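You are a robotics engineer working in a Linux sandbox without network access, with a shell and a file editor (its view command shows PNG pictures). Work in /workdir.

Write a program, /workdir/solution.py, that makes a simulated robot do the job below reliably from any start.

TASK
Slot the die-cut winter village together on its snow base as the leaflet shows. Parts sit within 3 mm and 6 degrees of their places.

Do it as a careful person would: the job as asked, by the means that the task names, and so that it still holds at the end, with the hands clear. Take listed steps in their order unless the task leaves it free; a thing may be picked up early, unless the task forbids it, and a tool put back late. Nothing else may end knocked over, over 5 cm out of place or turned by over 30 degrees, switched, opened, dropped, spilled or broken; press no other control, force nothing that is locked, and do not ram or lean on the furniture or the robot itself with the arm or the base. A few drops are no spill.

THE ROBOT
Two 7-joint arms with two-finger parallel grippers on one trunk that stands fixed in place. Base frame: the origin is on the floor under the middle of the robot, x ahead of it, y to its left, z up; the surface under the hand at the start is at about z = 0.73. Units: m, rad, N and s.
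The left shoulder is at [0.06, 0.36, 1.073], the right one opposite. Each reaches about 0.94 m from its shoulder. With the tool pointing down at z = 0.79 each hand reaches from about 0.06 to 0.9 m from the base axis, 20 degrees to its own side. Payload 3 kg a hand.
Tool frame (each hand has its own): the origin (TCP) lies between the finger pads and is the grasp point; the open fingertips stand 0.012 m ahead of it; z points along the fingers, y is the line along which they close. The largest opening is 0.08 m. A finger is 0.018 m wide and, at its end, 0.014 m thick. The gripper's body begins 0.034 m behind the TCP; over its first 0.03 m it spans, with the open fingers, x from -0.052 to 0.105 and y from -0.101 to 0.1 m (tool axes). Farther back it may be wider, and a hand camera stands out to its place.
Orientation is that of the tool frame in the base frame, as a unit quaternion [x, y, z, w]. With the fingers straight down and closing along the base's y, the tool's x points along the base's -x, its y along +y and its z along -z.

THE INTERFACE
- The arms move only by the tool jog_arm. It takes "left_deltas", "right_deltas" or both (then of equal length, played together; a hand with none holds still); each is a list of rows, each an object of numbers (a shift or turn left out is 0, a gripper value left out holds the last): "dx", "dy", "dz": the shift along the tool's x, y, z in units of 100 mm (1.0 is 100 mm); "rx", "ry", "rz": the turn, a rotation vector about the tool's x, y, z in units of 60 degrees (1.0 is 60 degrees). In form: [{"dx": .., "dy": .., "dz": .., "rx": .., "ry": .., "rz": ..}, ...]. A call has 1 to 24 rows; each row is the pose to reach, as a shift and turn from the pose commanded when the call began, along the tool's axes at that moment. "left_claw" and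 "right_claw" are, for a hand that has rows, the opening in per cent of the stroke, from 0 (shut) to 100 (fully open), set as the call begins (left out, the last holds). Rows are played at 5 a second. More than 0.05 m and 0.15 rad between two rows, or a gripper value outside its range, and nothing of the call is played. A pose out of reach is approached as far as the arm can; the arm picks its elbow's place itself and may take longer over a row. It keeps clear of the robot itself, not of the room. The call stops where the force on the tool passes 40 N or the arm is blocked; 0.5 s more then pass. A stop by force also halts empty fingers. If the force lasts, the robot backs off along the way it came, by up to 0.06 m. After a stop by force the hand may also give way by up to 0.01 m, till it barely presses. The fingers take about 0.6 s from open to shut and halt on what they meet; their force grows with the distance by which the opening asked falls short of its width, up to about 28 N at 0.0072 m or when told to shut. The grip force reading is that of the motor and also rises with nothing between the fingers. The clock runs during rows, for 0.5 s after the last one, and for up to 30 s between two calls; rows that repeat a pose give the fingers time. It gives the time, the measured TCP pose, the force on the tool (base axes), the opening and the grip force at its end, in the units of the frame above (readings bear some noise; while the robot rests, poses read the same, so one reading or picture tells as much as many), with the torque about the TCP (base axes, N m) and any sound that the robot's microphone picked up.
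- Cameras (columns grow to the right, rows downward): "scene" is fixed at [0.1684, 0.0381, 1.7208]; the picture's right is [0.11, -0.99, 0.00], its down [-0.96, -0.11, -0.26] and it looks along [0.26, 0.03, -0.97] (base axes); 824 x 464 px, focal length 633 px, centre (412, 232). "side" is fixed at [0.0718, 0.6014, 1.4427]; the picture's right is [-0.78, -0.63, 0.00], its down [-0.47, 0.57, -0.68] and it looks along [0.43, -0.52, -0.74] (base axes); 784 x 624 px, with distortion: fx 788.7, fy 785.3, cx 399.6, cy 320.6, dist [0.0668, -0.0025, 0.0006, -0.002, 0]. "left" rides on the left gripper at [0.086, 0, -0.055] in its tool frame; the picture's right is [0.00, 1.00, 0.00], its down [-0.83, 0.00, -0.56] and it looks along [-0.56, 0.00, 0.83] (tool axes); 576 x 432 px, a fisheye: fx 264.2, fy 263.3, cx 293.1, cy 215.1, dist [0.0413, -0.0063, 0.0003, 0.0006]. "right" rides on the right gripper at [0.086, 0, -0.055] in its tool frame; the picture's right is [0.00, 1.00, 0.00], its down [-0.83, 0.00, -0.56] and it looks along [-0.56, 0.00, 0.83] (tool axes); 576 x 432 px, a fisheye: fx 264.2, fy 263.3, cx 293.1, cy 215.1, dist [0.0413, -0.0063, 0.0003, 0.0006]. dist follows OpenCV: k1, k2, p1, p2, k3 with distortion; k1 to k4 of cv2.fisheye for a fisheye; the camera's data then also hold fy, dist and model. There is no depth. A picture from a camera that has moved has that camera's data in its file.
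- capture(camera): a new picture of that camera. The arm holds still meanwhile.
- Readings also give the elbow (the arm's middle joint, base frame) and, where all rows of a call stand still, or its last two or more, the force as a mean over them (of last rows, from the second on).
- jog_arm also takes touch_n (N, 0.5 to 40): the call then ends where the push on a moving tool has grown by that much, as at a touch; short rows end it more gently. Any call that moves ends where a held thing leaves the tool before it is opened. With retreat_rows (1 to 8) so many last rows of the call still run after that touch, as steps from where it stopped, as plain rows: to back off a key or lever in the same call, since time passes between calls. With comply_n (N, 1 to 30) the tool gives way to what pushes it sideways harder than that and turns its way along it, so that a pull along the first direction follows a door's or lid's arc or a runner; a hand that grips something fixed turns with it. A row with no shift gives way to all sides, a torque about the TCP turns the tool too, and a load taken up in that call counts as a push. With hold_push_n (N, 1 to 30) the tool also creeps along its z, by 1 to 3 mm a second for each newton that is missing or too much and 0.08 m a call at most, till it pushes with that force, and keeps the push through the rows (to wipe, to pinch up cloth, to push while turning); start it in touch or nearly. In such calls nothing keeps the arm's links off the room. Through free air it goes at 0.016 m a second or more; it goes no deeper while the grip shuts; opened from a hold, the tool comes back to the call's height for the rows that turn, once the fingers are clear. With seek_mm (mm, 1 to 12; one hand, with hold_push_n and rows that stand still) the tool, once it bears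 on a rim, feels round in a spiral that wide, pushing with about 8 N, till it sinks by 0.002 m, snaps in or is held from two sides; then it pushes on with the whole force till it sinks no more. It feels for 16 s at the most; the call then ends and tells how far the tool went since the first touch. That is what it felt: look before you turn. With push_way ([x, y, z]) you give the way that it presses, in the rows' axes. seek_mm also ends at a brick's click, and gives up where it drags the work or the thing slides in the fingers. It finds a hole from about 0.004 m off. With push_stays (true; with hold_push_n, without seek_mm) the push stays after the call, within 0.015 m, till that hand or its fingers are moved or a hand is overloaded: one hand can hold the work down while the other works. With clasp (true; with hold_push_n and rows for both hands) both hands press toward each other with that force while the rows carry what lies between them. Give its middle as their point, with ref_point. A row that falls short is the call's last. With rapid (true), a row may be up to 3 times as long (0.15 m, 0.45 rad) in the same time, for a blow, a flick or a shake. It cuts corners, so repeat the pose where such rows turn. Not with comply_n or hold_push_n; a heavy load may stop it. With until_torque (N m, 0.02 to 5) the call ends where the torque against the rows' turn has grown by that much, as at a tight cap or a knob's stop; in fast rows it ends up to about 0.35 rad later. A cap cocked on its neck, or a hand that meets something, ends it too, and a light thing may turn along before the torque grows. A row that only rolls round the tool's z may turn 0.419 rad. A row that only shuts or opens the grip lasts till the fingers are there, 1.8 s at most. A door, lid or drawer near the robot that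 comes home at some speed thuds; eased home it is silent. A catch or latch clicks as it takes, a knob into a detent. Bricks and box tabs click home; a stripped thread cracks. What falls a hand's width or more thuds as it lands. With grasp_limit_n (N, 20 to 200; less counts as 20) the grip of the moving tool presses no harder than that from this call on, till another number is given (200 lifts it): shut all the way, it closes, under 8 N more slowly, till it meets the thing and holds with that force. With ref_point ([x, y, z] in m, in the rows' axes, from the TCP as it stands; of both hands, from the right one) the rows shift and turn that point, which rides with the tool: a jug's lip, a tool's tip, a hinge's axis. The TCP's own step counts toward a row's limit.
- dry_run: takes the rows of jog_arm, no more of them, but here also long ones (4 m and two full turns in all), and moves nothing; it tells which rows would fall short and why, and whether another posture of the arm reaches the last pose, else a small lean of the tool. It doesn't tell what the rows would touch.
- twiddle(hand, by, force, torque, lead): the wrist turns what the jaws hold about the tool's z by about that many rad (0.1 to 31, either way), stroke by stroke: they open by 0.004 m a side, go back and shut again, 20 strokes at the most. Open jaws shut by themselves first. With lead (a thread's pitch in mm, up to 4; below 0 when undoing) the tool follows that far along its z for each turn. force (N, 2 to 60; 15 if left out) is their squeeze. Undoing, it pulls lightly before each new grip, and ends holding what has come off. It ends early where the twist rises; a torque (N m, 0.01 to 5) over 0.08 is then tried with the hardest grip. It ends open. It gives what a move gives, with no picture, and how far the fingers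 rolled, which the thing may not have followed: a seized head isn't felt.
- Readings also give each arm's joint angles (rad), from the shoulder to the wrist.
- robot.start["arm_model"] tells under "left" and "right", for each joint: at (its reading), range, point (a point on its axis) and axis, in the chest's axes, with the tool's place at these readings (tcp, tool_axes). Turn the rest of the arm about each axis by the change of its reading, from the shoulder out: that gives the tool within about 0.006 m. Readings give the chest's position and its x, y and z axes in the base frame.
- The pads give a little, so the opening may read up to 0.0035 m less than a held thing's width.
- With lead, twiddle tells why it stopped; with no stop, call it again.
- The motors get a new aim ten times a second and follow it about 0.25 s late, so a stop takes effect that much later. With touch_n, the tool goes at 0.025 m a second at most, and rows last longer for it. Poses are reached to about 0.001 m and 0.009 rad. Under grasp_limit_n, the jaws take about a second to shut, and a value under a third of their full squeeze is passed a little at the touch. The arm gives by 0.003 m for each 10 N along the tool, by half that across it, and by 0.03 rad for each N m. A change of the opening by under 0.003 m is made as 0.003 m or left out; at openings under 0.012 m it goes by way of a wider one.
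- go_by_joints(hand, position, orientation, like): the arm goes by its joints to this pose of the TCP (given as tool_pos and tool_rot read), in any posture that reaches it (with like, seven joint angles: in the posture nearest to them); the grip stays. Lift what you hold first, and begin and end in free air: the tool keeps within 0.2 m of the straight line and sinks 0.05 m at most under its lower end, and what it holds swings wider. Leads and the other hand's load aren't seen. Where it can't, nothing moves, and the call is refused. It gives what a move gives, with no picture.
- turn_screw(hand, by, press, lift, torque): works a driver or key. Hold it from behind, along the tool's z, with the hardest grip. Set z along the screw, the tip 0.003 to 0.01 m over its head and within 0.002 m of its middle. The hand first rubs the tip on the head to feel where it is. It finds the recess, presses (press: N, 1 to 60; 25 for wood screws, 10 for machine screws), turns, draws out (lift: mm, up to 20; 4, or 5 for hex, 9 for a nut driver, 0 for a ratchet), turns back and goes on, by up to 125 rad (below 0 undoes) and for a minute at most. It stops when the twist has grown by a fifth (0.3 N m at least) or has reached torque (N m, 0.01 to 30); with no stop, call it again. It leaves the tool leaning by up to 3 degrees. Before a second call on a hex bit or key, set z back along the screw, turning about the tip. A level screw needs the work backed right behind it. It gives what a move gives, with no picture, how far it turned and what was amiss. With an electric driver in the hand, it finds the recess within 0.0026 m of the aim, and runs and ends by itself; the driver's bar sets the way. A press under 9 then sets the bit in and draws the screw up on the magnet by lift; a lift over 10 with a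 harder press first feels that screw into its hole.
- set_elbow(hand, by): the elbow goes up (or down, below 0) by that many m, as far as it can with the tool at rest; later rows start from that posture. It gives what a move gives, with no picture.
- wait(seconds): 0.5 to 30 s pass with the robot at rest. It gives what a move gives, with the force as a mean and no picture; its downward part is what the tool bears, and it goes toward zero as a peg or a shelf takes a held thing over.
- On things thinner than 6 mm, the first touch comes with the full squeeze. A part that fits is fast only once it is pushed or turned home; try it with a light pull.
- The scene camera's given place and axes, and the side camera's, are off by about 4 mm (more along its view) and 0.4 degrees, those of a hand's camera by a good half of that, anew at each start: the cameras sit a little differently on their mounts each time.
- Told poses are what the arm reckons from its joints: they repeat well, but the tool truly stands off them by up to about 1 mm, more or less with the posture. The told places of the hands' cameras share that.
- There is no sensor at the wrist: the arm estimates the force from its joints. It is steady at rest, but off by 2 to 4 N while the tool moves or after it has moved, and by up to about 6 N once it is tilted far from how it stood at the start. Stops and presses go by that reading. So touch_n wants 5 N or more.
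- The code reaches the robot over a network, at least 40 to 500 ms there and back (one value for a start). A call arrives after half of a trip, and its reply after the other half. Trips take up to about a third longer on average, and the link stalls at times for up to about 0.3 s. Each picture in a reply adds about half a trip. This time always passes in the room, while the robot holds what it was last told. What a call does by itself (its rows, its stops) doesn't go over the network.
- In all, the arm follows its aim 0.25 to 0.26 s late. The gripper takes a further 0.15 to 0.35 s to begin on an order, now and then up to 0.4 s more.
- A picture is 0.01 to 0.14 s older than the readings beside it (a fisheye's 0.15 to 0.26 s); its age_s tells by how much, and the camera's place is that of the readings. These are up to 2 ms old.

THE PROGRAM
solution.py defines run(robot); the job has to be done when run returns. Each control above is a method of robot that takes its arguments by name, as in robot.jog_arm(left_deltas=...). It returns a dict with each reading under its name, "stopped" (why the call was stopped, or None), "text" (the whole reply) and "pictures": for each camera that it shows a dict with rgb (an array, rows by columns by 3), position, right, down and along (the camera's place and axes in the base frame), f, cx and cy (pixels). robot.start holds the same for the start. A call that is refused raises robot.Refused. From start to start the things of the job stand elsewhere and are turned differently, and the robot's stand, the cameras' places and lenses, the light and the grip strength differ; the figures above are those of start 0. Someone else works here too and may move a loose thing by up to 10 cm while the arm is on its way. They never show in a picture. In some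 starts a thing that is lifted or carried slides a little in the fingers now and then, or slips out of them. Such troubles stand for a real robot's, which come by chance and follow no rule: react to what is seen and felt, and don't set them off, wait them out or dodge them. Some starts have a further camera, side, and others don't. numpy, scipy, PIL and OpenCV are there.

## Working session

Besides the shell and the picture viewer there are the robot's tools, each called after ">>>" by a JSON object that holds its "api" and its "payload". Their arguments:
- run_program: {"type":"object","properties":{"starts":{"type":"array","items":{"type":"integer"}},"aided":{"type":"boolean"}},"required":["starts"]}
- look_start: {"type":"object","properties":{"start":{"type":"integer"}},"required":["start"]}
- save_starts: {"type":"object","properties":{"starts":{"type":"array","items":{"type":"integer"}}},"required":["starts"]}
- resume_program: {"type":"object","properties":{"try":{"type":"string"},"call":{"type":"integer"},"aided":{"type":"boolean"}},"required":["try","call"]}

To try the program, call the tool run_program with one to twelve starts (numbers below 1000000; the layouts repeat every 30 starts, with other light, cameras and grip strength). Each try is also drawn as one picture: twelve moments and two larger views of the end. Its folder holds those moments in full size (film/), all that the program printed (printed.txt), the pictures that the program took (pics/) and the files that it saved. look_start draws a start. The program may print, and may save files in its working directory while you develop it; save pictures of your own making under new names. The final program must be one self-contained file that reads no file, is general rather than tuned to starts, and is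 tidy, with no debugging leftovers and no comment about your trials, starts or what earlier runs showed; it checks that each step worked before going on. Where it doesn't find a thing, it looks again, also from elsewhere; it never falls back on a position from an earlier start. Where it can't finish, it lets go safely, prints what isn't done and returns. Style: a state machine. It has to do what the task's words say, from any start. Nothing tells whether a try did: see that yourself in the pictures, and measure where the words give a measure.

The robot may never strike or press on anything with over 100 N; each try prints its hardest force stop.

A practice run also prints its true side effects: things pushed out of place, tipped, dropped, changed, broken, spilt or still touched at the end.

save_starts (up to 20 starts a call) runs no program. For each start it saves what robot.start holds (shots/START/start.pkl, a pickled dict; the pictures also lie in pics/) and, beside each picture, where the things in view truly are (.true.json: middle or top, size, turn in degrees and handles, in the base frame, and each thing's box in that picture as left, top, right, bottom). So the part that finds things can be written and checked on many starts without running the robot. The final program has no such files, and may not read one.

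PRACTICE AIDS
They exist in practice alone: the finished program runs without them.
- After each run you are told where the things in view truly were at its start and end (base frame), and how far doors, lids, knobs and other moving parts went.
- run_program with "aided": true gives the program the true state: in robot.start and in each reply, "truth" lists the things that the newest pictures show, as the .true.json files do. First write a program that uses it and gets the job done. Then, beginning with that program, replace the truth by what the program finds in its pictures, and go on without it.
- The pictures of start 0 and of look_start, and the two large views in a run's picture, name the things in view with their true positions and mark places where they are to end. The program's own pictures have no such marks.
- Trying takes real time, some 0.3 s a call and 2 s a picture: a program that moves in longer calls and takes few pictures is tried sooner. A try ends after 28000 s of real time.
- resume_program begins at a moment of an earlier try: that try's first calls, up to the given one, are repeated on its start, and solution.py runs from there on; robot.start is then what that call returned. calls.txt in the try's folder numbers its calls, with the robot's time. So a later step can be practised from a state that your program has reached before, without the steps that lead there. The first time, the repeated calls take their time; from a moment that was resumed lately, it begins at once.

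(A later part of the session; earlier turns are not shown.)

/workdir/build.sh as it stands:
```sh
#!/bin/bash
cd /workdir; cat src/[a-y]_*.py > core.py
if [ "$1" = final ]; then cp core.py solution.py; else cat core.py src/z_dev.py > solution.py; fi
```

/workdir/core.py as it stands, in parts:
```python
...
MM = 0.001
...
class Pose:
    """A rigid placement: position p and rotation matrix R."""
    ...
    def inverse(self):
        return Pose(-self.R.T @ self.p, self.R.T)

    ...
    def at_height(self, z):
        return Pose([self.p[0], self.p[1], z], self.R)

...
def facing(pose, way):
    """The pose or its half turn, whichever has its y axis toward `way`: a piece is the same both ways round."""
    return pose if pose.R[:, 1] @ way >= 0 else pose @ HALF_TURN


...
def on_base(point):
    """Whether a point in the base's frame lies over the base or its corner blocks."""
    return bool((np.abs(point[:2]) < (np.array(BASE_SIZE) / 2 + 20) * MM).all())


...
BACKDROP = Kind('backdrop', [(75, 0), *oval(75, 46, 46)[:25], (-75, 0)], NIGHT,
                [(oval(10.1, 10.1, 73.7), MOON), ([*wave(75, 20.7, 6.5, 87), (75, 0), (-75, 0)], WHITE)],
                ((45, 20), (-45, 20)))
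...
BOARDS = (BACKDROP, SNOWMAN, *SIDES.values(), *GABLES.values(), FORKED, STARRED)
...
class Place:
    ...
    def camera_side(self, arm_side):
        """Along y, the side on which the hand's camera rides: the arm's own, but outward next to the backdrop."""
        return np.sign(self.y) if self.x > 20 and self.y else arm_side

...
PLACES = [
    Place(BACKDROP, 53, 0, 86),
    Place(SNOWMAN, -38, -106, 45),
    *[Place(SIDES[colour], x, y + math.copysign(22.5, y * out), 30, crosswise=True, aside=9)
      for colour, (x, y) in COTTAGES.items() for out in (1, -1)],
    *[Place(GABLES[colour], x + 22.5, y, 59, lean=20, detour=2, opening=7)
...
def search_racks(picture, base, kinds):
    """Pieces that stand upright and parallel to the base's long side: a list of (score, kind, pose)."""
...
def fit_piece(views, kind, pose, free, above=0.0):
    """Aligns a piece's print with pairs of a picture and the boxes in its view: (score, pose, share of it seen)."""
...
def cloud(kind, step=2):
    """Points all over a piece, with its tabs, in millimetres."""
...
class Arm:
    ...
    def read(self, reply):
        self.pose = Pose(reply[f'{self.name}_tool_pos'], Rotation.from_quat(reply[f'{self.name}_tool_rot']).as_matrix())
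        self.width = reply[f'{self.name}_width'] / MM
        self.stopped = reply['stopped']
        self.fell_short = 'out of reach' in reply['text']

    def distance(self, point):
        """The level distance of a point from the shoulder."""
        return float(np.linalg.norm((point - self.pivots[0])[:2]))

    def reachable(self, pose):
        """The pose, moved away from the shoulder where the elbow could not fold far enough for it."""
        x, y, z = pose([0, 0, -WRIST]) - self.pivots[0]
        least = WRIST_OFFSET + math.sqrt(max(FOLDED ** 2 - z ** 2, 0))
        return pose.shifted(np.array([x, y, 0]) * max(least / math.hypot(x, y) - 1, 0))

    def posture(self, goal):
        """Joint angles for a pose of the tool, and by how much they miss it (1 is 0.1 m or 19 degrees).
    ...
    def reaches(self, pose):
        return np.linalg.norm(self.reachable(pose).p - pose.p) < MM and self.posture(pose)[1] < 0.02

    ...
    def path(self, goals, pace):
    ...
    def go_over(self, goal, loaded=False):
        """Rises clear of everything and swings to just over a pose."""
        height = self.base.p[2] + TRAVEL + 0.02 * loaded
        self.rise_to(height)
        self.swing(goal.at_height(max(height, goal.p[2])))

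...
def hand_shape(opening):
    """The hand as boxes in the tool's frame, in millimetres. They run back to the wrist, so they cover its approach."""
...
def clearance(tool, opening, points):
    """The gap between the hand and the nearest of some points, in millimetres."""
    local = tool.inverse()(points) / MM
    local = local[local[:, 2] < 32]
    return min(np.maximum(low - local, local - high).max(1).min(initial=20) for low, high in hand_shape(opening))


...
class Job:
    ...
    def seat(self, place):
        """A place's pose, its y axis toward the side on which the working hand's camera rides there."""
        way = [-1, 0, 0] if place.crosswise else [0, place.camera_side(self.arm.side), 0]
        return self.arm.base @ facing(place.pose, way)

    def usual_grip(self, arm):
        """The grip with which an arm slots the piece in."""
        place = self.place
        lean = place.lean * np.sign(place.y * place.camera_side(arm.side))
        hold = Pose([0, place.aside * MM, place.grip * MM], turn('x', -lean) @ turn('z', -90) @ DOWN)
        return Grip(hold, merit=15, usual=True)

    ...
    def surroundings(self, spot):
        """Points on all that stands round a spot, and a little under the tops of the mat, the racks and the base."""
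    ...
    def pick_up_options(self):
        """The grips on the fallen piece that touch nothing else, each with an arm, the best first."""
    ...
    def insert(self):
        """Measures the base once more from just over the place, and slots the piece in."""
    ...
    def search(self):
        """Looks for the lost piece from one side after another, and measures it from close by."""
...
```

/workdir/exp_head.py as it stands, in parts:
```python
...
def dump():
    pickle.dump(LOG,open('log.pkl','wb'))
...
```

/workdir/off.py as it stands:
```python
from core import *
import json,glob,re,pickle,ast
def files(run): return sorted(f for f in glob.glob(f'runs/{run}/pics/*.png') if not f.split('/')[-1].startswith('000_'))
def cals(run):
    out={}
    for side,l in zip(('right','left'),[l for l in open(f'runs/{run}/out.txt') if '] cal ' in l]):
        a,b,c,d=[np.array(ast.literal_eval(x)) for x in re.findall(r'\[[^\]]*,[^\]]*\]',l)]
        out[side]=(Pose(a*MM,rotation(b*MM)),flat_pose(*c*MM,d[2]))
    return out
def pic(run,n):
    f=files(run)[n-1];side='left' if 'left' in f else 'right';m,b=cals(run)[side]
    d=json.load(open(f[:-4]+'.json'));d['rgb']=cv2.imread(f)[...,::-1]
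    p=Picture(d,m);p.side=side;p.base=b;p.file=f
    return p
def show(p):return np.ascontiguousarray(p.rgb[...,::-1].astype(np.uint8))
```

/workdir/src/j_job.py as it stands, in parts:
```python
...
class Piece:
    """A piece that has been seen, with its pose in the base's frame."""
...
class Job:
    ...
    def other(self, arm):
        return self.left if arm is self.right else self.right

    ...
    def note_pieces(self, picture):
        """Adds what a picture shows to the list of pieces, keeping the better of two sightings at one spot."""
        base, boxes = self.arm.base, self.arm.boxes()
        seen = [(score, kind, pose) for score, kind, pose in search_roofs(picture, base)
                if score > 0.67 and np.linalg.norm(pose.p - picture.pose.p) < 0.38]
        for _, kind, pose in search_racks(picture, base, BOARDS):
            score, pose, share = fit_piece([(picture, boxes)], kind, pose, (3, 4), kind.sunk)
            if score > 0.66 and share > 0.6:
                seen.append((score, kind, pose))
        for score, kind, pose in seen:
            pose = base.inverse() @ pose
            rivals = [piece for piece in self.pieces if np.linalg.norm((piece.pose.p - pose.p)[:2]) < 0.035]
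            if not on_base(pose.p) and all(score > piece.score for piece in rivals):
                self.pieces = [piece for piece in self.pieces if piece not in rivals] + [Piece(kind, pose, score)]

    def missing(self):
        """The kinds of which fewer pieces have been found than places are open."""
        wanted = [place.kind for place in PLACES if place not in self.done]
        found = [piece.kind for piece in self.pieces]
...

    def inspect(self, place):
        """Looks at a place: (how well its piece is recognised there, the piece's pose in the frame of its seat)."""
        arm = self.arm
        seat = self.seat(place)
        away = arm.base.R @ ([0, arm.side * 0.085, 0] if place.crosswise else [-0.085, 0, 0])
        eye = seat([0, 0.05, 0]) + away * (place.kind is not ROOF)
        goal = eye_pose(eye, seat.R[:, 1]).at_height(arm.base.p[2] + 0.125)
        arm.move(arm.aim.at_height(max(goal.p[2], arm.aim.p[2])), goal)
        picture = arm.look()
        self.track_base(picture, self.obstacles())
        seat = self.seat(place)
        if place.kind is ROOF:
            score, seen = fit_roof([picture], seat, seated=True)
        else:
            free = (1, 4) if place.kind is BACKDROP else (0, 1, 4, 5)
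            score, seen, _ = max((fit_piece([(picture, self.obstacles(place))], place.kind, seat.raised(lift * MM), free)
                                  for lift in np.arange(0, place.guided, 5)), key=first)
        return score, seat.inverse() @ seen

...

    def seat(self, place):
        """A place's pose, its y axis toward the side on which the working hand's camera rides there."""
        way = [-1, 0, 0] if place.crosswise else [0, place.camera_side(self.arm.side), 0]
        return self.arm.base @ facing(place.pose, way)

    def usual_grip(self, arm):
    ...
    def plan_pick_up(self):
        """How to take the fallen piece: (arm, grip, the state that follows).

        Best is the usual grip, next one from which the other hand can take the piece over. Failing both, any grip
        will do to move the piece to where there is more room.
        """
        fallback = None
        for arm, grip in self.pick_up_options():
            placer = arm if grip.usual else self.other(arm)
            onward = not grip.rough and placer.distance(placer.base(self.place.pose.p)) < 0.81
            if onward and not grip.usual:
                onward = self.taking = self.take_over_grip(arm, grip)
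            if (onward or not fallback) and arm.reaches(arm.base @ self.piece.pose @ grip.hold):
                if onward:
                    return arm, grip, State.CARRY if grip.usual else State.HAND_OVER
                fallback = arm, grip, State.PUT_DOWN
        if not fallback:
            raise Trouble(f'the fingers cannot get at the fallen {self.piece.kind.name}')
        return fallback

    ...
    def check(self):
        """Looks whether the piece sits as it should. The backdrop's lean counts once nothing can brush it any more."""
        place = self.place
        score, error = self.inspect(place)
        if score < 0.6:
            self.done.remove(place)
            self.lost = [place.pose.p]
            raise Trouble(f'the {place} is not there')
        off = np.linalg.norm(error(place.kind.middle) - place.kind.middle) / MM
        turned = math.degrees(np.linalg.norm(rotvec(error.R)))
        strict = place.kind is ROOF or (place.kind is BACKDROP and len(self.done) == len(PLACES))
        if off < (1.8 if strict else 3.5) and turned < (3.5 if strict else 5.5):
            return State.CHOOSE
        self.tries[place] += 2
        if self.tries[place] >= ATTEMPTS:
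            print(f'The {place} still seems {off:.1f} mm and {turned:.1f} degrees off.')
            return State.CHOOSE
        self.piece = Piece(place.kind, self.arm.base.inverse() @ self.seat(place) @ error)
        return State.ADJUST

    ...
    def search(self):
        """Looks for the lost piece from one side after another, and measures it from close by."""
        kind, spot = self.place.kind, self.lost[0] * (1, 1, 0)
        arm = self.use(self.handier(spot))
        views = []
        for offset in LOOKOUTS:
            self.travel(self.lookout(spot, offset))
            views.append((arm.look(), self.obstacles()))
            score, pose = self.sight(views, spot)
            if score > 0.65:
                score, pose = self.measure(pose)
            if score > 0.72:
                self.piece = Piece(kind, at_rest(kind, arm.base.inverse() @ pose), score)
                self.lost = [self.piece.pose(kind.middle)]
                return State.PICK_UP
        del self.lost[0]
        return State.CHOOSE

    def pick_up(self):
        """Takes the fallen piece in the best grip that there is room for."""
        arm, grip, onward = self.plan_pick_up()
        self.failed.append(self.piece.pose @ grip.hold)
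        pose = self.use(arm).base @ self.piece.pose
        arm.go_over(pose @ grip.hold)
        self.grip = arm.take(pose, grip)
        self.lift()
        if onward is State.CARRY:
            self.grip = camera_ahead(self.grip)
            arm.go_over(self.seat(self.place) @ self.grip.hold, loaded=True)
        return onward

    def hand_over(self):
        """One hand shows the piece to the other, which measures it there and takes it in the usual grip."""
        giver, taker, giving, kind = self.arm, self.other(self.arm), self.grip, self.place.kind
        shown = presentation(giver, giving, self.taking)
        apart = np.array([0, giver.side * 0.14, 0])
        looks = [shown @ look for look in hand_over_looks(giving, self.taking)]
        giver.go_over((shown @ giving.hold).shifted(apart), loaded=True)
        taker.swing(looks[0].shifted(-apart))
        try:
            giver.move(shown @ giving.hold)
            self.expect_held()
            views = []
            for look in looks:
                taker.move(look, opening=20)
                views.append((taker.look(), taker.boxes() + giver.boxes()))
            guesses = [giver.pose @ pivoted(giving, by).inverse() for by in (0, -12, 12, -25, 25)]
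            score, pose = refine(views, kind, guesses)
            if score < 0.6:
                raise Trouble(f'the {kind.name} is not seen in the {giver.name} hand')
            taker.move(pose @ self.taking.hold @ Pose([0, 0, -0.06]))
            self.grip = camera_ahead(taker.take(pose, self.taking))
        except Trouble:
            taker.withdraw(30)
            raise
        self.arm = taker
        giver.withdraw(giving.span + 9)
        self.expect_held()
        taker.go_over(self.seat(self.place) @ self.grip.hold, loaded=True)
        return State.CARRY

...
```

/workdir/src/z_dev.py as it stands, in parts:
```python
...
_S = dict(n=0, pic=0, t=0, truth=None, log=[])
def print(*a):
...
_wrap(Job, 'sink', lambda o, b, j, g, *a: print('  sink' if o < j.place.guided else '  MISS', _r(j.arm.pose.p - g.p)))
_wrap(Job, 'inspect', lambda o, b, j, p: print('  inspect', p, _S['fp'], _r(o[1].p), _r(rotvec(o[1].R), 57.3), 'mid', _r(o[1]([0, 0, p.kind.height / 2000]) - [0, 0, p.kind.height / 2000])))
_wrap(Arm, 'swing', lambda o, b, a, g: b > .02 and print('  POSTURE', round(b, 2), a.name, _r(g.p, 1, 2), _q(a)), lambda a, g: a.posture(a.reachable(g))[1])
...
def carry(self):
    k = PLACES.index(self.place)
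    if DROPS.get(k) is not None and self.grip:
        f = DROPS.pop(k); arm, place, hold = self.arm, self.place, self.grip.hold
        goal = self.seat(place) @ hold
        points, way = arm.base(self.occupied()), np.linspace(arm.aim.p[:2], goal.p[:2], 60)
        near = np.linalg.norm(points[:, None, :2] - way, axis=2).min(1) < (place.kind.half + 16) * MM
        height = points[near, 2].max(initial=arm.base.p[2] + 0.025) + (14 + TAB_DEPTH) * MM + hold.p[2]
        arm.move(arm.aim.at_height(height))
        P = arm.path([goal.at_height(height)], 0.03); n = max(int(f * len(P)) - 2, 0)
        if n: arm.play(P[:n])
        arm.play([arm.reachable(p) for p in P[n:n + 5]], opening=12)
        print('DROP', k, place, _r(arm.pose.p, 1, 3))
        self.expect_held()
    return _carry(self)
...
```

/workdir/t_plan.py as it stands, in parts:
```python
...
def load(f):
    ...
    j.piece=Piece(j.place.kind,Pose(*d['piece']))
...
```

View /workdir/runs/023_start0/film.png

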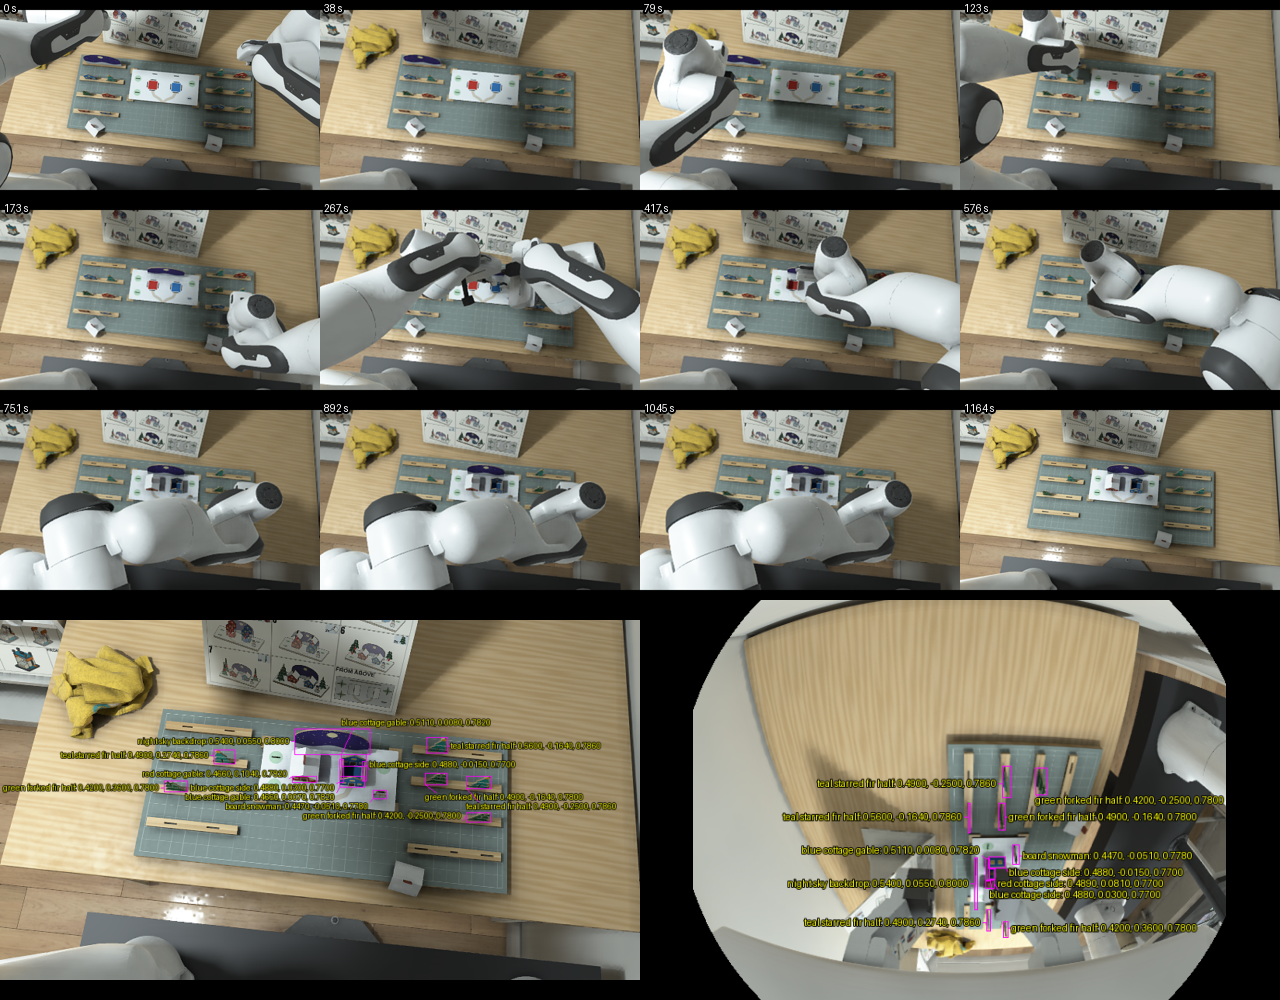

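```bash
cd /workdir && cat t_plan.py && cat > /tmp/t.py <<'E'
import sys; sys.path.insert(0,'/workdir')
from t_plan import *
j=load('runs/023_start0/plan375.pkl')
o=j.pick_up_options();print(len(o))
for arm,g in o[:12]:
    tool=arm.base@j.piece.pose@g.hold
    print(arm.name,g.usual,g.rough,np.round(tool.p,3),tool.R[:,2].round(2),tool.R[:,0].round(2),np.linalg.norm(arm.reachable(tool).p-tool.p).round(3),arm.posture(tool)[1].round(3),arm.posture(tool)[0].round(2))
kind,pose=j.piece.kind,j.piece.pose
points, own = j.surroundings(pose(kind.middle)), pose(cloud(kind) * MM)
g=j.usual_grip(j.left);tool=pose@g.hold
print(clearance(tool,g.opening,points),clearance(tool,g.opening,own),clearance(tool,g.span,points))
E
python /tmp/t.py
```

```text
from core import *
import pickle,json,types
KINDS={k.name:k for k in (*BOARDS,ROOF)}
def load(f):
    d=pickle.load(open(f,'rb'));j=Job(types.SimpleNamespace(start=d['start']))
    j.left.base=j.right.base=Pose(*d['base']);j.place=PLACES[d['place']];j.done=PLACES[:d['place']]
    j.piece=Piece(j.place.kind,Pose(*d['piece']))
    j.pieces,j.racks=[[Piece(KINDS[n],Pose(p,R)) for n,p,R in d[k]] for k in('pieces','racks')]
    return j
def say(j):
    o=j.pick_up_options()
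    try:
        a,g,s=j.plan_pick_up();t=j.piece.pose@g.hold
        print(j.place,len(o),a.name,s.name,g.span,np.round(g.hold.p*1000),g.hold.R[:,2].round(1),'lean',round(angle(t.R[:,2],-UP)),'gap',round(clearance(t,g.opening,j.surroundings(j.piece.pose.p)),1))
    except Trouble as e: print(j.place,len(o),e)
if __name__=='__main__':
    import sys
    for f in sys.argv[1:]: say(load(f))
0
-13.802793383914103 6.929361414011801 -13.802793383914103
```

```bash
cd /workdir && cat >> /tmp/t.py <<'E'
local=tool.inverse()(points)/MM
G=[np.maximum(lo-local,local-hi).max(1) for lo,hi in hand_shape(g.opening)]
k=int(np.argmin([x.min() for x in G]));print(k,points[G[k].argmin()],tool.p,tool.R.round(2))
print([(p.kind.name,p.pose.p.round(3)) for p in j.pieces])
E
python /tmp/t.py; grep 'survey\|roof' runs/023_start0/out.txt | head -8 | cut -c1-200
```

```text
0
-13.802793383914103 6.929361414011801 -13.802793383914103
6 [-0.19651599 -0.18438655  0.07632691] [-0.20757006 -0.2002683   0.02138744] [[ 0.    0.95  0.31]
 [ 1.   -0.01  0.02]
 [ 0.02  0.31 -0.95]]
[('backdrop', array([-0.225,  0.218, -0.002])), ('starred fir half', array([ 0.006,  0.219, -0.011])), ('backdrop', array([-0.194,  0.146, -0.002])), ('forked fir half', array([-0.064,  0.305, -0.002])), ('backdrop', array([-0.257, -0.339, -0.002])), ('starred fir half', array([ 0.005, -0.305, -0.011])), ('starred fir half', array([ 0.075, -0.219, -0.011])), ('backdrop', array([-0.197, -0.131, -0.002])), ('forked fir half', array([-0.066, -0.305, -0.002])), ('forked fir half', array([ 0.005, -0.219, -0.002]))]
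[48 p14 104s] survey 22 min 0.66 [] [([-203.0, 252.0], 0.79), ([-206.0, -213.0], 0.91)]
[314 p52 643s] locate roof at (4, 48) right GRASP (0.76, [(123, 188, 44, 50), (125, 188, 43, 52)]) moved [12.3, 4.6] yaw 141.7 [-190.4, 257.0, -10.0] [-0.0, -1.0]
[329 p54 672s]   inspect roof at (4, 48) (0.94, [(68, 70, 2, 36)]) [-0.2, -0.2, 0.0] [0.0, 0.0, 0.3] mid [-0.2, -0.2, -0.0]
[336 p56 686s] locate roof at (4, -48) left GRASP (0.9, [(157, 188, 44, 83), (169, 188, 72, 68)]) moved [0.8, -1.7] yaw -10.8 [-205.6, -214.8, -18.0] [-16.0, 3.0]
[342 p56 698s] DROP 11 roof at (4, -48) [0.346, -0.098, 0.913]
[342 p56 698s] CARRY: the roof is no longer held
[358 p61 720s] PICK_UP: the fingers cannot get at the fallen roof
[375 p66 755s] PICK_UP: the fingers cannot get at the fallen roof
```

```bash
cd /workdir && grep -h 'survey' runs/01[5-9]*/out.txt runs/02*/out.txt | cut -c1-130 | sort | uniq -c | sort -k6 | head -40
```

```text
      1 [407 p79 814s] survey 10 min 0.66 ['roof'] []
      1 [458 p91 914s] survey 10 min 0.66 ['roof'] []
      1 [367 p65 726s] survey 14 min 0.67 ['red gable'] [([-142.0, -143.0], 0.73), ([-133.0, -39.0], 0.75), ([-201.0, -260.0], 0.85), ([-1
      1 [418 p77 819s] survey 14 min 0.67 ['red gable'] [([-144.0, -135.0], 0.74), ([-137.0, -41.0], 0.76), ([-176.0, 103.0], 0.84), ([-20
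      1 [469 p89 918s] survey 15 min 0.67 ['red gable'] [([-137.0, -41.0], 0.76), ([-176.0, 103.0], 0.84), ([-201.0, -261.0], 0.86), ([-13
      1 [176 p37 313s] survey 15 min 0.69 ['red side'] [([-200.0, 263.0], 0.93), ([-187.0, -54.0], 0.93)]
      1 [227 p49 408s] survey 15 min 0.71 ['red side'] [([-200.0, 263.0], 0.93), ([-187.0, -55.0], 0.93)]
      1 [329 p73 608s] survey 15 min 0.71 ['red side'] [([-200.0, 263.0], 0.93), ([-187.0, -55.0], 0.93)]
      1 [278 p61 507s] survey 15 min 0.71 ['red side'] [([-200.0, 263.0], 0.93), ([-187.0, -56.0], 0.93)]
      1 [52 p15 96s] survey 18 min 0.67 [] [([-200.0, 263.0], 0.93), ([-188.0, -59.0], 0.74)]
      1 [52 p15 96s] survey 18 min 0.68 [] [([-200.0, 263.0], 0.93), ([-187.0, -59.0], 0.74)]
      1 [52 p15 98s] survey 18 min 0.71 [] [([-190.0, 167.0], 0.92), ([-204.0, -42.0], 0.85)]
      1 [48 p14 90s] survey 18 min 0.76 [] [([-189.0, 137.0], 0.88), ([-197.0, -288.0], 0.9)]
      1 [48 p14 91s] survey 18 min 0.77 [] [([-189.0, 137.0], 0.88), ([-196.0, -289.0], 0.9)]
      1 [52 p15 96s] survey 18 min 0.77 [] [([-203.0, -100.0], 0.89), ([-189.0, 122.0], 0.86)]
      1 [52 p15 97s] survey 18 min 0.77 [] [([-203.0, -101.0], 0.89), ([-189.0, 121.0], 0.85)]
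      1 [48 p14 101s] survey 19 min 0.66 [] [([-197.0, 365.0], 0.9), ([-190.0, -319.0], 0.8)]
      1 [48 p14 97s] survey 19 min 0.66 [] [([-198.0, 365.0], 0.89), ([-190.0, -318.0], 0.8)]
      1 [48 p14 104s] survey 19 min 0.66 [] [([-199.0, 365.0], 0.89), ([-190.0, -319.0], 0.8)]
      1 [52 p15 103s] survey 19 min 0.67 [] [([-159.0, -76.0], 0.9), ([-191.0, 93.0], 0.77)]
      1 [48 p14 92s] survey 19 min 0.67 [] [([-175.0, 105.0], 0.82), ([-201.0, -259.0], 0.82)]
      1 [48 p14 94s] survey 19 min 0.67 [] [([-176.0, 102.0], 0.82), ([-201.0, -259.0], 0.82)]
      1 [52 p15 107s] survey 19 min 0.68 [] [([-129.0, 88.0], 0.9), ([-184.0, -52.0], 0.91)]
      1 [52 p15 108s] survey 19 min 0.68 [] [([-129.0, 90.0], 0.9), ([-184.0, -52.0], 0.91)]
      1 [52 p15 104s] survey 20 min 0.66 [] [([-110.0, -97.0], 0.85), ([-208.0, -51.0], 0.83)]
      1 [52 p15 103s] survey 20 min 0.66 [] [([-148.0, 103.0], 0.87), ([-188.0, -103.0], 0.89)]
      1 [48 p14 103s] survey 20 min 0.66 [] [([-186.0, 230.0], 0.88), ([-173.0, 102.0], 0.82)]
      1 [52 p15 102s] survey 20 min 0.66 [] [([-201.0, -201.0], 0.91), ([-155.0, 70.0], 0.81)]
      1 [52 p15 101s] survey 20 min 0.66 [] [([-202.0, -200.0], 0.91), ([-155.0, 68.0], 0.83)]
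      1 [52 p15 111s] survey 21 min 0.66 [] [([-205.0, -48.0], 0.89), ([-116.0, -52.0], 0.89)]
      1 [52 p15 110s] survey 21 min 0.66 [] [([-206.0, -48.0], 0.89), ([-116.0, -52.0], 0.89)]
      1 [52 p15 103s] survey 22 min 0.66 [] [([-156.0, -59.0], 0.88), ([-186.0, 90.0], 0.87)]
      1 [52 p15 109s] survey 22 min 0.66 [] [([-193.0, 209.0], 0.82), ([-189.0, -77.0], 0.82)]
      1 [52 p15 112s] survey 22 min 0.66 [] [([-193.0, 209.0], 0.82), ([-189.0, -77.0], 0.82)]
      1 [48 p14 104s] survey 22 min 0.66 [] [([-203.0, 252.0], 0.79), ([-206.0, -213.0], 0.91)]
      1 [48 p14 103s] survey 22 min 0.66 [] [([-203.0, 253.0], 0.79), ([-206.0, -213.0], 0.91)]
      1 [48 p14 101s] survey 22 min 0.66 [] [([-203.0, 253.0], 0.79), ([-206.0, -214.0], 0.91)]
      1 [52 p15 106s] survey 23 min 0.66 [] [([-205.0, -254.0], 0.84), ([-122.0, -57.0], 0.81)]
      1 [52 p15 111s] survey 23 min 0.66 [] [([-207.0, -252.0], 0.85), ([-122.0, -56.0], 0.81)]
      1 [136 p31 270s] survey 25 min 0.66 ['snowman'] [([-122.0, -57.0], 0.92), ([-201.0, -254.0], 0.9)]
```

```bash
cd /workdir && cat > t_surv.py <<'E'
from off import *
import sys,types
T={'backdrop':[(75,262)],'red side':[(-135,305),(-135,-327)],'red gable':[(-65,219),(75,-305)],'blue side':[(-135,219),(-135,-197)],'blue gable':[(5,305),(-65,-219)],'forked fir half':[(-65,305),(5,-219),(-65,-305)],'starred fir half':[(5,219),(75,-219),(5,-305)],'snowman':[(-135,-262)]}
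out=[]
for d in sorted(glob.glob('runs/016_*')+glob.glob('runs/021_*')+glob.glob('runs/023_*'))[int(sys.argv[1])::2]:
    run=d[5:];l=[l for l in open(d+'/out.txt') if '] survey' in l]
    if not l: continue
    last=int(re.search(r' p(\d+)',l[0]).group(1))
    for n in range(11,last+1):
        p=pic(run,n)
        for s0,kind,pose in search_racks(p,p.base,BOARDS):
            s,pose,share=fit_piece([(p,[])],kind,pose,(3,4),kind.sunk)
            q=(p.base.inverse()@pose).p[:2]*1000
            ok=min(np.linalg.norm(q-t) for t in T[kind.name])<8
            near=min(np.linalg.norm(q-t) for v in T.values() for t in v)<35
            if s>.6 and share>.6 and not on_base(q/1000): out.append((run,n,kind.name,round(s0,2),round(s,2),q.round(),ok,near))
pickle.dump(out,open(f'/tmp/surv{sys.argv[1]}.pkl','wb'))
E
(timeout 560 python t_surv.py 0 & timeout 560 python t_surv.py 1; wait); python - <<'E'
import pickle,numpy as np,collections
o=pickle.load(open('/tmp/surv0.pkl','rb'))+pickle.load(open('/tmp/surv1.pkl','rb'))
for k in sorted({x[2] for x in o}):
    best=collections.defaultdict(float)
    for x in o:
        if x[2]==k and x[6]: key=(x[0],tuple(np.round(x[5]/40)));best[key]=max(best[key],x[4])
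    f=sorted([x[4] for x in o if x[2]==k and not x[7]])[::-1]
    r=sorted([x[4] for x in o if x[2]==k and x[7] and not x[6]])[::-1]
    print(k,'true',len(best),np.percentile(list(best.values()),[0,5,50]).round(2),'false',len(f),f[:5],'rival',r[:4])
E
```

```text
backdrop true 19 [0.94 0.94 0.96] false 89 [0.71, 0.71, 0.7, 0.7, 0.7] rival []
blue gable true 38 [0.83 0.85 0.88] false 0 [] rival []
blue side true 38 [0.84 0.85 0.89] false 0 [] rival []
forked fir half true 59 [0.64 0.67 0.83] false 0 [] rival []
red gable true 38 [0.82 0.83 0.89] false 0 [] rival []
red side true 38 [0.85 0.86 0.9 ] false 0 [] rival []
snowman true 19 [0.79 0.83 0.89] false 0 [] rival []
starred fir half true 57 [0.73 0.75 0.83] false 0 [] rival []
```

```bash
cd /workdir && python - <<'E'
import re,glob,collections,numpy as np
L=collections.defaultdict(list);I=collections.defaultdict(list);M=collections.defaultdict(list)
for f in glob.glob('runs/016_*/out.txt')+glob.glob('runs/02*/out.txt'):
    for l in open(f):
        m=re.search(r'locate (.*?) at .*GRASP \(([\d.]+)',l)
        if m:L[m.group(1)].append(float(m.group(2)))
        m=re.search(r'inspect (.*?) at \(.*?\) \(([\d.-]+).*\] \[(.*?)\] mid \[(.*)\]',l)
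        if m:
            I[m.group(1)].append(float(m.group(2)));M[m.group(1)].append((np.linalg.norm(eval(m.group(4))),np.linalg.norm(eval(m.group(3)))))
for k in L: print(k,'locate',np.percentile(L[k],[0,5,50]).round(2),'inspect',np.percentile(I[k],[0,2,5,50]).round(2),'off',np.percentile(np.array(M[k])[:,0],[50,90,98]).round(1),'turn',np.percentile(np.array(M[k])[:,1],[50,90,98]).round(1))
E
grep -h 'inspect backdrop' runs/023*/out.txt runs/022_start1/out.txt | cut -c1-130 | grep -v ' p1[0-9] \| p2[0-9] '
```

```text
backdrop locate [0.95 0.95 0.96] inspect [0.11 0.23 0.37 0.84] off [ 1.7 17.  21.7] turn [ 0.6  4.2 10.1]
snowman locate [0.78 0.8  0.87] inspect [0.81 0.82 0.84 0.89] off [0.5 0.7 0.9] turn [1.2 1.4 1.7]
red side locate [0.87 0.88 0.91] inspect [0.84 0.85 0.85 0.9 ] off [1.4 1.8 1.9] turn [1.3 1.7 1.9]
blue side locate [0.88 0.89 0.92] inspect [0.9  0.91 0.92 0.94] off [1.1 1.5 1.8] turn [1.2 1.5 1.9]
red gable locate [0.9  0.91 0.93] inspect [0.83 0.83 0.83 0.87] off [1.4 2.  2.2] turn [1.3 1.6 1.9]
blue gable locate [0.9  0.91 0.93] inspect [0.83 0.84 0.84 0.88] off [1.3 1.8 2. ] turn [1.5 1.9 2.2]
roof locate [0.68 0.74 0.83] inspect [0.86 0.87 0.89 0.93] off [0.5 1.3 1.8] turn [0.2 0.6 1. ]
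forked fir half locate [0.79 0.81 0.85] inspect [0.8  0.83 0.83 0.87] off [0.7 1.4 1.6] turn [0.6 0.9 1. ]
starred fir half locate [0.88 0.89 0.91] inspect [0.25 0.27 0.27 0.51] off [1.1 2.  2.3] turn [0.5 1.  1.6]
[531 p94 1071s]   inspect backdrop at (53, 0) (0.79, 0.8) [-0.0, 0.4, 0.0] [0.0, -3.1, 0.0] mid [-2.5, 0.4, -0.1]
[541 p95 1088s]   inspect backdrop at (53, 0) (0.79, 0.78) [0.0, 0.6, 0.0] [-0.0, 0.5, 0.0] mid [0.4, 0.6, -0.0]
[608 p103 1351s]   inspect backdrop at (53, 0) (0.67, 0.76) [0.0, 1.5, 0.0] [-0.0, 4.6, 0.0] mid [3.7, 1.5, -0.1]
[618 p104 1370s]   inspect backdrop at (53, 0) (0.68, 0.8) [0.0, 2.1, 0.0] [-0.0, 0.5, 0.0] mid [0.4, 2.1, -0.0]
[628 p105 1387s]   inspect backdrop at (53, 0) (0.7, 0.81) [0.0, 2.1, 0.0] [0.0, -2.0, -0.0] mid [-1.6, 2.1, -0.0]
[638 p106 1405s]   inspect backdrop at (53, 0) (0.68, 0.78) [0.0, 2.1, 0.0] [-0.0, 2.6, 0.0] mid [2.1, 2.1, -0.0]
[648 p107 1423s]   inspect backdrop at (53, 0) (0.69, 0.79) [-0.0, 1.9, 0.0] [-0.0, 0.3, -0.0] mid [0.2, 1.9, -0.0]
[658 p108 1441s]   inspect backdrop at (53, 0) (0.68, 0.8) [0.0, 2.3, 0.0] [0.0, 0.7, -0.0] mid [0.6, 2.3, -0.0]
[668 p109 1460s]   inspect backdrop at (53, 0) (0.69, 0.79) [0.0, 2.2, 0.0] [-0.0, 0.4, 0.0] mid [0.3, 2.2, -0.0]
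[678 p110 1477s]   inspect backdrop at (53, 0) (0.68, 0.79) [0.0, 2.4, 0.0] [-0.0, 0.8, -0.0] mid [0.7, 2.4, -0.0]
[554 p96 1154s]   inspect backdrop at (53, 0) (0.76, 0.81) [0.0, 1.1, 0.0] [-0.0, -3.0, 0.0] mid [-2.4, 1.1, -0.1]
[564 p97 1172s]   inspect backdrop at (53, 0) (0.76, 0.78) [-0.0, 0.5, 0.0] [0.0, 0.6, 0.0] mid [0.5, 0.5, -0.0]
[534 p92 1029s]   inspect backdrop at (53, 0) (0.8, 0.81) [-0.0, -0.3, 0.0] [0.0, 3.1, -0.0] mid [2.5, -0.3, -0.1]
[544 p93 1045s]   inspect backdrop at (53, 0) (0.79, 0.78) [0.0, -0.5, 0.0] [-0.0, -0.6, -0.0] mid [-0.5, -0.5, -0.0]
[607 p107 1230s]   inspect backdrop at (53, 0) (0.79, 0.8) [0.0, 1.5, 0.0] [0.0, 0.1, -0.0] mid [0.1, 1.5, -0.0]
[513 p89 1026s]   inspect backdrop at (53, 0) (0.79, 0.8) [0.0, 0.6, 0.0] [0.0, -3.1, 0.0] mid [-2.5, 0.6, -0.1]
[523 p90 1044s]   inspect backdrop at (53, 0) (0.79, 0.78) [0.0, 0.5, 0.0] [-0.0, 0.3, -0.0] mid [0.2, 0.5, -0.0]
```

```bash
cd /workdir && grep -h -B1 'PLAN backdrop' runs/0*/out.txt | grep measure | cut -c1-60; cat > /tmp/t2.py <<'E'
import sys; sys.path.insert(0,'/workdir')
from t_plan import *
j=load('runs/023_start0/plan375.pkl')
for bx,by in [(.485,-.045),(.485,.005),(.485,.105),(.535,-.095),(.535,.105),(.585,-.045),(.585,.105),(.635,-.095),(.635,.055)]:
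    j.left.base=j.right.base=Pose([bx,by,.758]);row=[]
    for k,p in enumerate(PLACES):
        j.place=p;s=''
        for a in (j.left,j.right):
            j.arm=a;g=j.seat(p)@j.usual_grip(a).hold
            m=max(a.posture(g)[1],a.posture(g.at_height(.758+.23))[1]);near=np.linalg.norm(a.reachable(g).p-g.p)>MM
            s+='N' if near else '.' if m<.02 else str(min(int(m*10),9))
        row.append(s)
    print(bx,by,*row)
E
python /tmp/t2.py
```

```text
[71 p19 136s]   measure 0.97 [662.3, 176.4, 744.4] n [0.28, 
[87 p23 192s]   measure 0.97 [662.2, 176.8, 744.4] n [0.29, 
[489 p88 901s]   measure 0.74 [638.7, 4.1, 804.3] n [-1.0, 0
[565 p93 1054s]   measure 0.93 [517.8, -28.6, 758.8] n [-0.2
[583 p97 1124s]   measure 0.96 [516.6, -27.8, 759.1] n [-0.1
[451 p83 823s]   measure 0.82 [587.8, 56.8, 803.1] n [1.0, 0
[536 p89 1018s]   measure 0.95 [658.1, 116.7, 746.2] n [0.32
[554 p93 1083s]   measure 0.97 [657.7, 118.3, 745.1] n [0.32
[647 p100 1274s]   measure 0.74 [254.4, -82.4, 783.1] n [-0.
[676 p108 1387s]   measure 0.73 [257.8, -109.7, 789.3] n [-0
[456 p80 899s]   measure 0.87 [539.0, 4.4, 804.1] n [-1.0, 0
[534 p85 1060s]   measure 0.93 [410.1, -32.4, 758.0] n [-0.1
[551 p89 1129s]   measure 0.97 [408.2, -33.2, 757.5] n [-0.1
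[450 p79 882s]   measure 0.87 [538.2, 54.8, 803.5] n [-1.0, 
[550 p84 1101s]   measure 0.92 [419.0, 46.3, 759.7] n [-0.22
[567 p88 1173s]   measure 0.97 [419.3, 48.3, 759.4] n [-0.21
[620 p98 1331s]   measure 0.93 [375.5, 20.7, 801.4] n [1.0, 
[663 p108 1451s]   measure 0.85 [557.0, -7.2, 807.0] n [0.87
[448 p79 833s]   measure 0.74 [697.1, -71.8, 796.9] n [-0.63
[466 p83 885s]   measure 0.91 [690.1, -94.0, 803.0] n [-1.0,
[567 p88 1111s]   measure 0.95 [567.9, -231.2, 780.6] n [-0.
[592 p92 1197s]   measure 0.95 [480.6, -132.7, 748.6] n [-0.
0.485 -0.045 .. .. .. .. .. .. .5 5. .. .. .. .. .3 3. .. .. .. ..
0.485 0.005 .. .. .. .. .. .. .5 5. .. .. .. .. .3 3. .. .. .. ..
0.485 0.105 .. .. .. .. .. .. .6 5. .. .. .. .. .4 2. .. .. .. ..
0.535 -0.095 .. .. .. .. .. .. .4 5. .. .. .. .. .1 4. .. .. .. ..
0.535 0.105 .. .. .. .. .. .. .5 4. .. .. .. .. .4 1. .. .. .. ..
0.585 -0.045 .. .. .. .. .. .. .3 4. .. .. .. .. .1 3. .. .. .. ..
0.585 0.105 .. .. .. .. .. .. .6 3. .. .. .. .. .4 1. .. .. .. ..
0.635 -0.095 .. .. .. .. .. .. .2 5. .. .. .. .. .0 4. .. .. 1. ..
0.635 0.055 .. .. .. .. .. .. .4 2. .. .. .. .. .3 1. .. .. .. ..
```

```bash
cd /workdir && cp -r src src_023 && python - <<'E'
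import re
p='src/j_job.py';s=open(p).read()
def rep(a,b,n=1):
    global s
    assert s.count(a)>=1,a
    if n: assert s.count(a)==n,(a,s.count(a))
    s=s.replace(a,b)
rep('''            if score > 0.66 and share > 0.6:''','''            if score > 0.64 and share > 0.6:''')
rep('''                self.pieces = [piece for piece in self.pieces if piece not in rivals] + [Piece(kind, pose, score)]
''','''                self.pieces = [piece for piece in self.pieces if piece not in rivals] + [Piece(kind, pose, score)]
        for kind, count in Counter(place.kind for place in PLACES).items():
            alike = sorted((piece for piece in self.pieces if piece.kind is kind), key=lambda piece: -piece.score)
            self.pieces = [piece for piece in self.pieces if piece not in alike[count:]]
''')
rep('''"""Adds what a picture shows to the list of pieces, keeping the better of two sightings at one spot."""''',
    '''"""Adds what a picture shows to the pieces, keeping the best sighting at a spot and the best of a kind."""''')
rep('''    def seat(self, place):
        """A place's pose, its y axis toward the side on which the working hand's camera rides there."""
        way = [-1, 0, 0] if place.crosswise else [0, place.camera_side(self.arm.side), 0]
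        return self.arm.base @ facing(place.pose, way)
''','''    def seat(self, arm):
        """The place's pose as an arm sees it, its y axis toward the side on which that hand's camera rides there."""
        way = [-1, 0, 0] if self.place.crosswise else [0, self.place.camera_side(arm.side), 0]
        return arm.base @ facing(self.place.pose, way)
''')
rep('taker.go_over(self.seat(self.place)','taker.go_over(self.seat(taker)')
rep('self.seat(self.place)','self.seat(arm)',0)
rep('self.piece = Piece(place.kind, self.arm.base.inverse() @ self.seat(place) @ error)','self.piece = Piece(place.kind, self.arm.base.inverse() @ self.seat(self.arm) @ error)')
rep('self.seat(place)','self.seat(arm)',0)
rep('''    def inspect(self, place):
        """Looks at a place: (how well its piece is recognised there, the piece's pose in the frame of its seat)."""
        arm = self.arm
''','''    def inspect(self):
        """Looks at the place: (how well its piece is recognised there, the piece's pose in the frame of its seat)."""
        arm, place = self.arm, self.place
''')
rep('self.inspect(place)','self.inspect()')
rep('''        off = np.linalg.norm(error(place.kind.middle) - place.kind.middle) / MM
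''','''        free = (1, 0, 1) if place.kind.tabs else (1, 1, 1)
        off = np.linalg.norm((error(place.kind.middle) - place.kind.middle) * free) / MM
''')
rep('''        fallback = None
        for arm, grip in self.pick_up_options():
            placer = arm if grip.usual else self.other(arm)
            onward = not grip.rough and placer.distance(placer.base(self.place.pose.p)) < 0.81
''','''        placers = [arm for arm in (self.left, self.right) if arm.reaches(self.seat(arm) @ self.usual_grip(arm).hold)]
        fallback = None
        for arm, grip in self.pick_up_options():
            onward = not grip.rough and (arm if grip.usual else self.other(arm)) in placers
''')
rep('''            if score > 0.72:
''','''            if score > (0.8 if kind is BACKDROP else 0.72):
''')
open(p,'w').write(s)
p='src/z_dev.py';s=open(p).read()
rep("lambda o, b, j, p: print('  inspect', p, _S['fp'],","lambda o, b, j: print('  inspect', p := j.place, (round(o[0], 2),),")
rep('self.seat(place)','self.seat(arm)')
open(p,'w').write(s)
E
./build.sh; python t_plan.py runs/023_start10/plan*.pkl runs/023_start3/plan*.pkl runs/023_start27/plan*.pkl runs/023_start16/plan*.pkl
```

```text
forked fir half at (26, -112) 170 right PUT_DOWN 26.0 [10.  0. 41.] [-1.  0.  0.] lean 21 gap 5.6
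forked fir half at (26, -112) 490 left HAND_OVER 44.0 [11.  0. -4.] [-1.   0.  -0.2] lean 12 gap 1.7
forked fir half at (26, -112) 1528 right CARRY 3.0 [ 0.  0. 52.] [ 0. -0. -1.] lean 0 gap 20.0
starred fir half at (26, 112) 216 left HAND_OVER 3.0 [ 0. 22.  1.] [ 0.  -0.7  0.7] lean 37 gap 7.9
starred fir half at (26, -112) 965 right HAND_OVER 3.0 [  0. -14.  44.] [0.  0.9 0.5] lean 6 gap 4.8
roof at (4, 48) 1616 left CARRY 3.0 [ 0.  0. 42.] [ 0. -0. -1.] lean 2 gap 20.0
forked fir half at (26, -112) 34 right PUT_DOWN 49.35744599616733 [ 5.  7. 34.] [-1.   0.1 -0.2] lean 0 gap 2.4
forked fir half at (26, -112) 384 left HAND_OVER 3.0 [ 0. 17. 17.] [ 0. -1.  0.] lean 1 gap 7.5
forked fir half at (26, -112) 144 left HAND_OVER 44.0 [12.  0.  0.] [-0.8  0.   0.6] lean 36 gap 2.0
forked fir half at (-34, 108) 884 left CARRY 3.0 [ 0.  0. 52.] [ 0. -0. -1.] lean 0 gap 1.9
roof at (4, 48) 1174 left CARRY 3.0 [ 0.  0. 42.] [ 0. -0. -1.] lean 1 gap 20.0
forked fir half at (26, -112) 94 left HAND_OVER 35.0 [10.  0. 21.] [-1.  0.  0.] lean 11 gap 4.4
starred fir half at (-34, 108) 884 left PUT_DOWN 3.0 [ 0.  0. 77.] [ 0.  0. -1.] lean 34 gap 5.5
starred fir half at (-34, 108) 1382 left CARRY 3.0 [ 0.  0. 72.] [ 0. -0. -1.] lean 3 gap 20.0
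roof at (4, 48) 1200 left CARRY 3.0 [ 0.  0. 42.] [ 0. -0. -1.] lean 12 gap 20.0
forked fir half at (-34, 108) 1312 right CARRY 3.0 [ 0.  0. 52.] [ 0. -0. -1.] lean 1 gap 12.5
starred fir half at (26, 112) 1246 left PUT_DOWN 3.0 [ 0.  0. 77.] [ 0. -0. -1.] lean 18 gap 2.4
starred fir half at (26, 112) 410 right HAND_OVER 35.0 [10.  0. 21.] [-1.  0.  0.] lean 0 gap 4.3
```

```bash
cd /workdir && ./build.sh && echo "RANDOM.update(n=3)" >> solution.py
```

```text
(no output)
```

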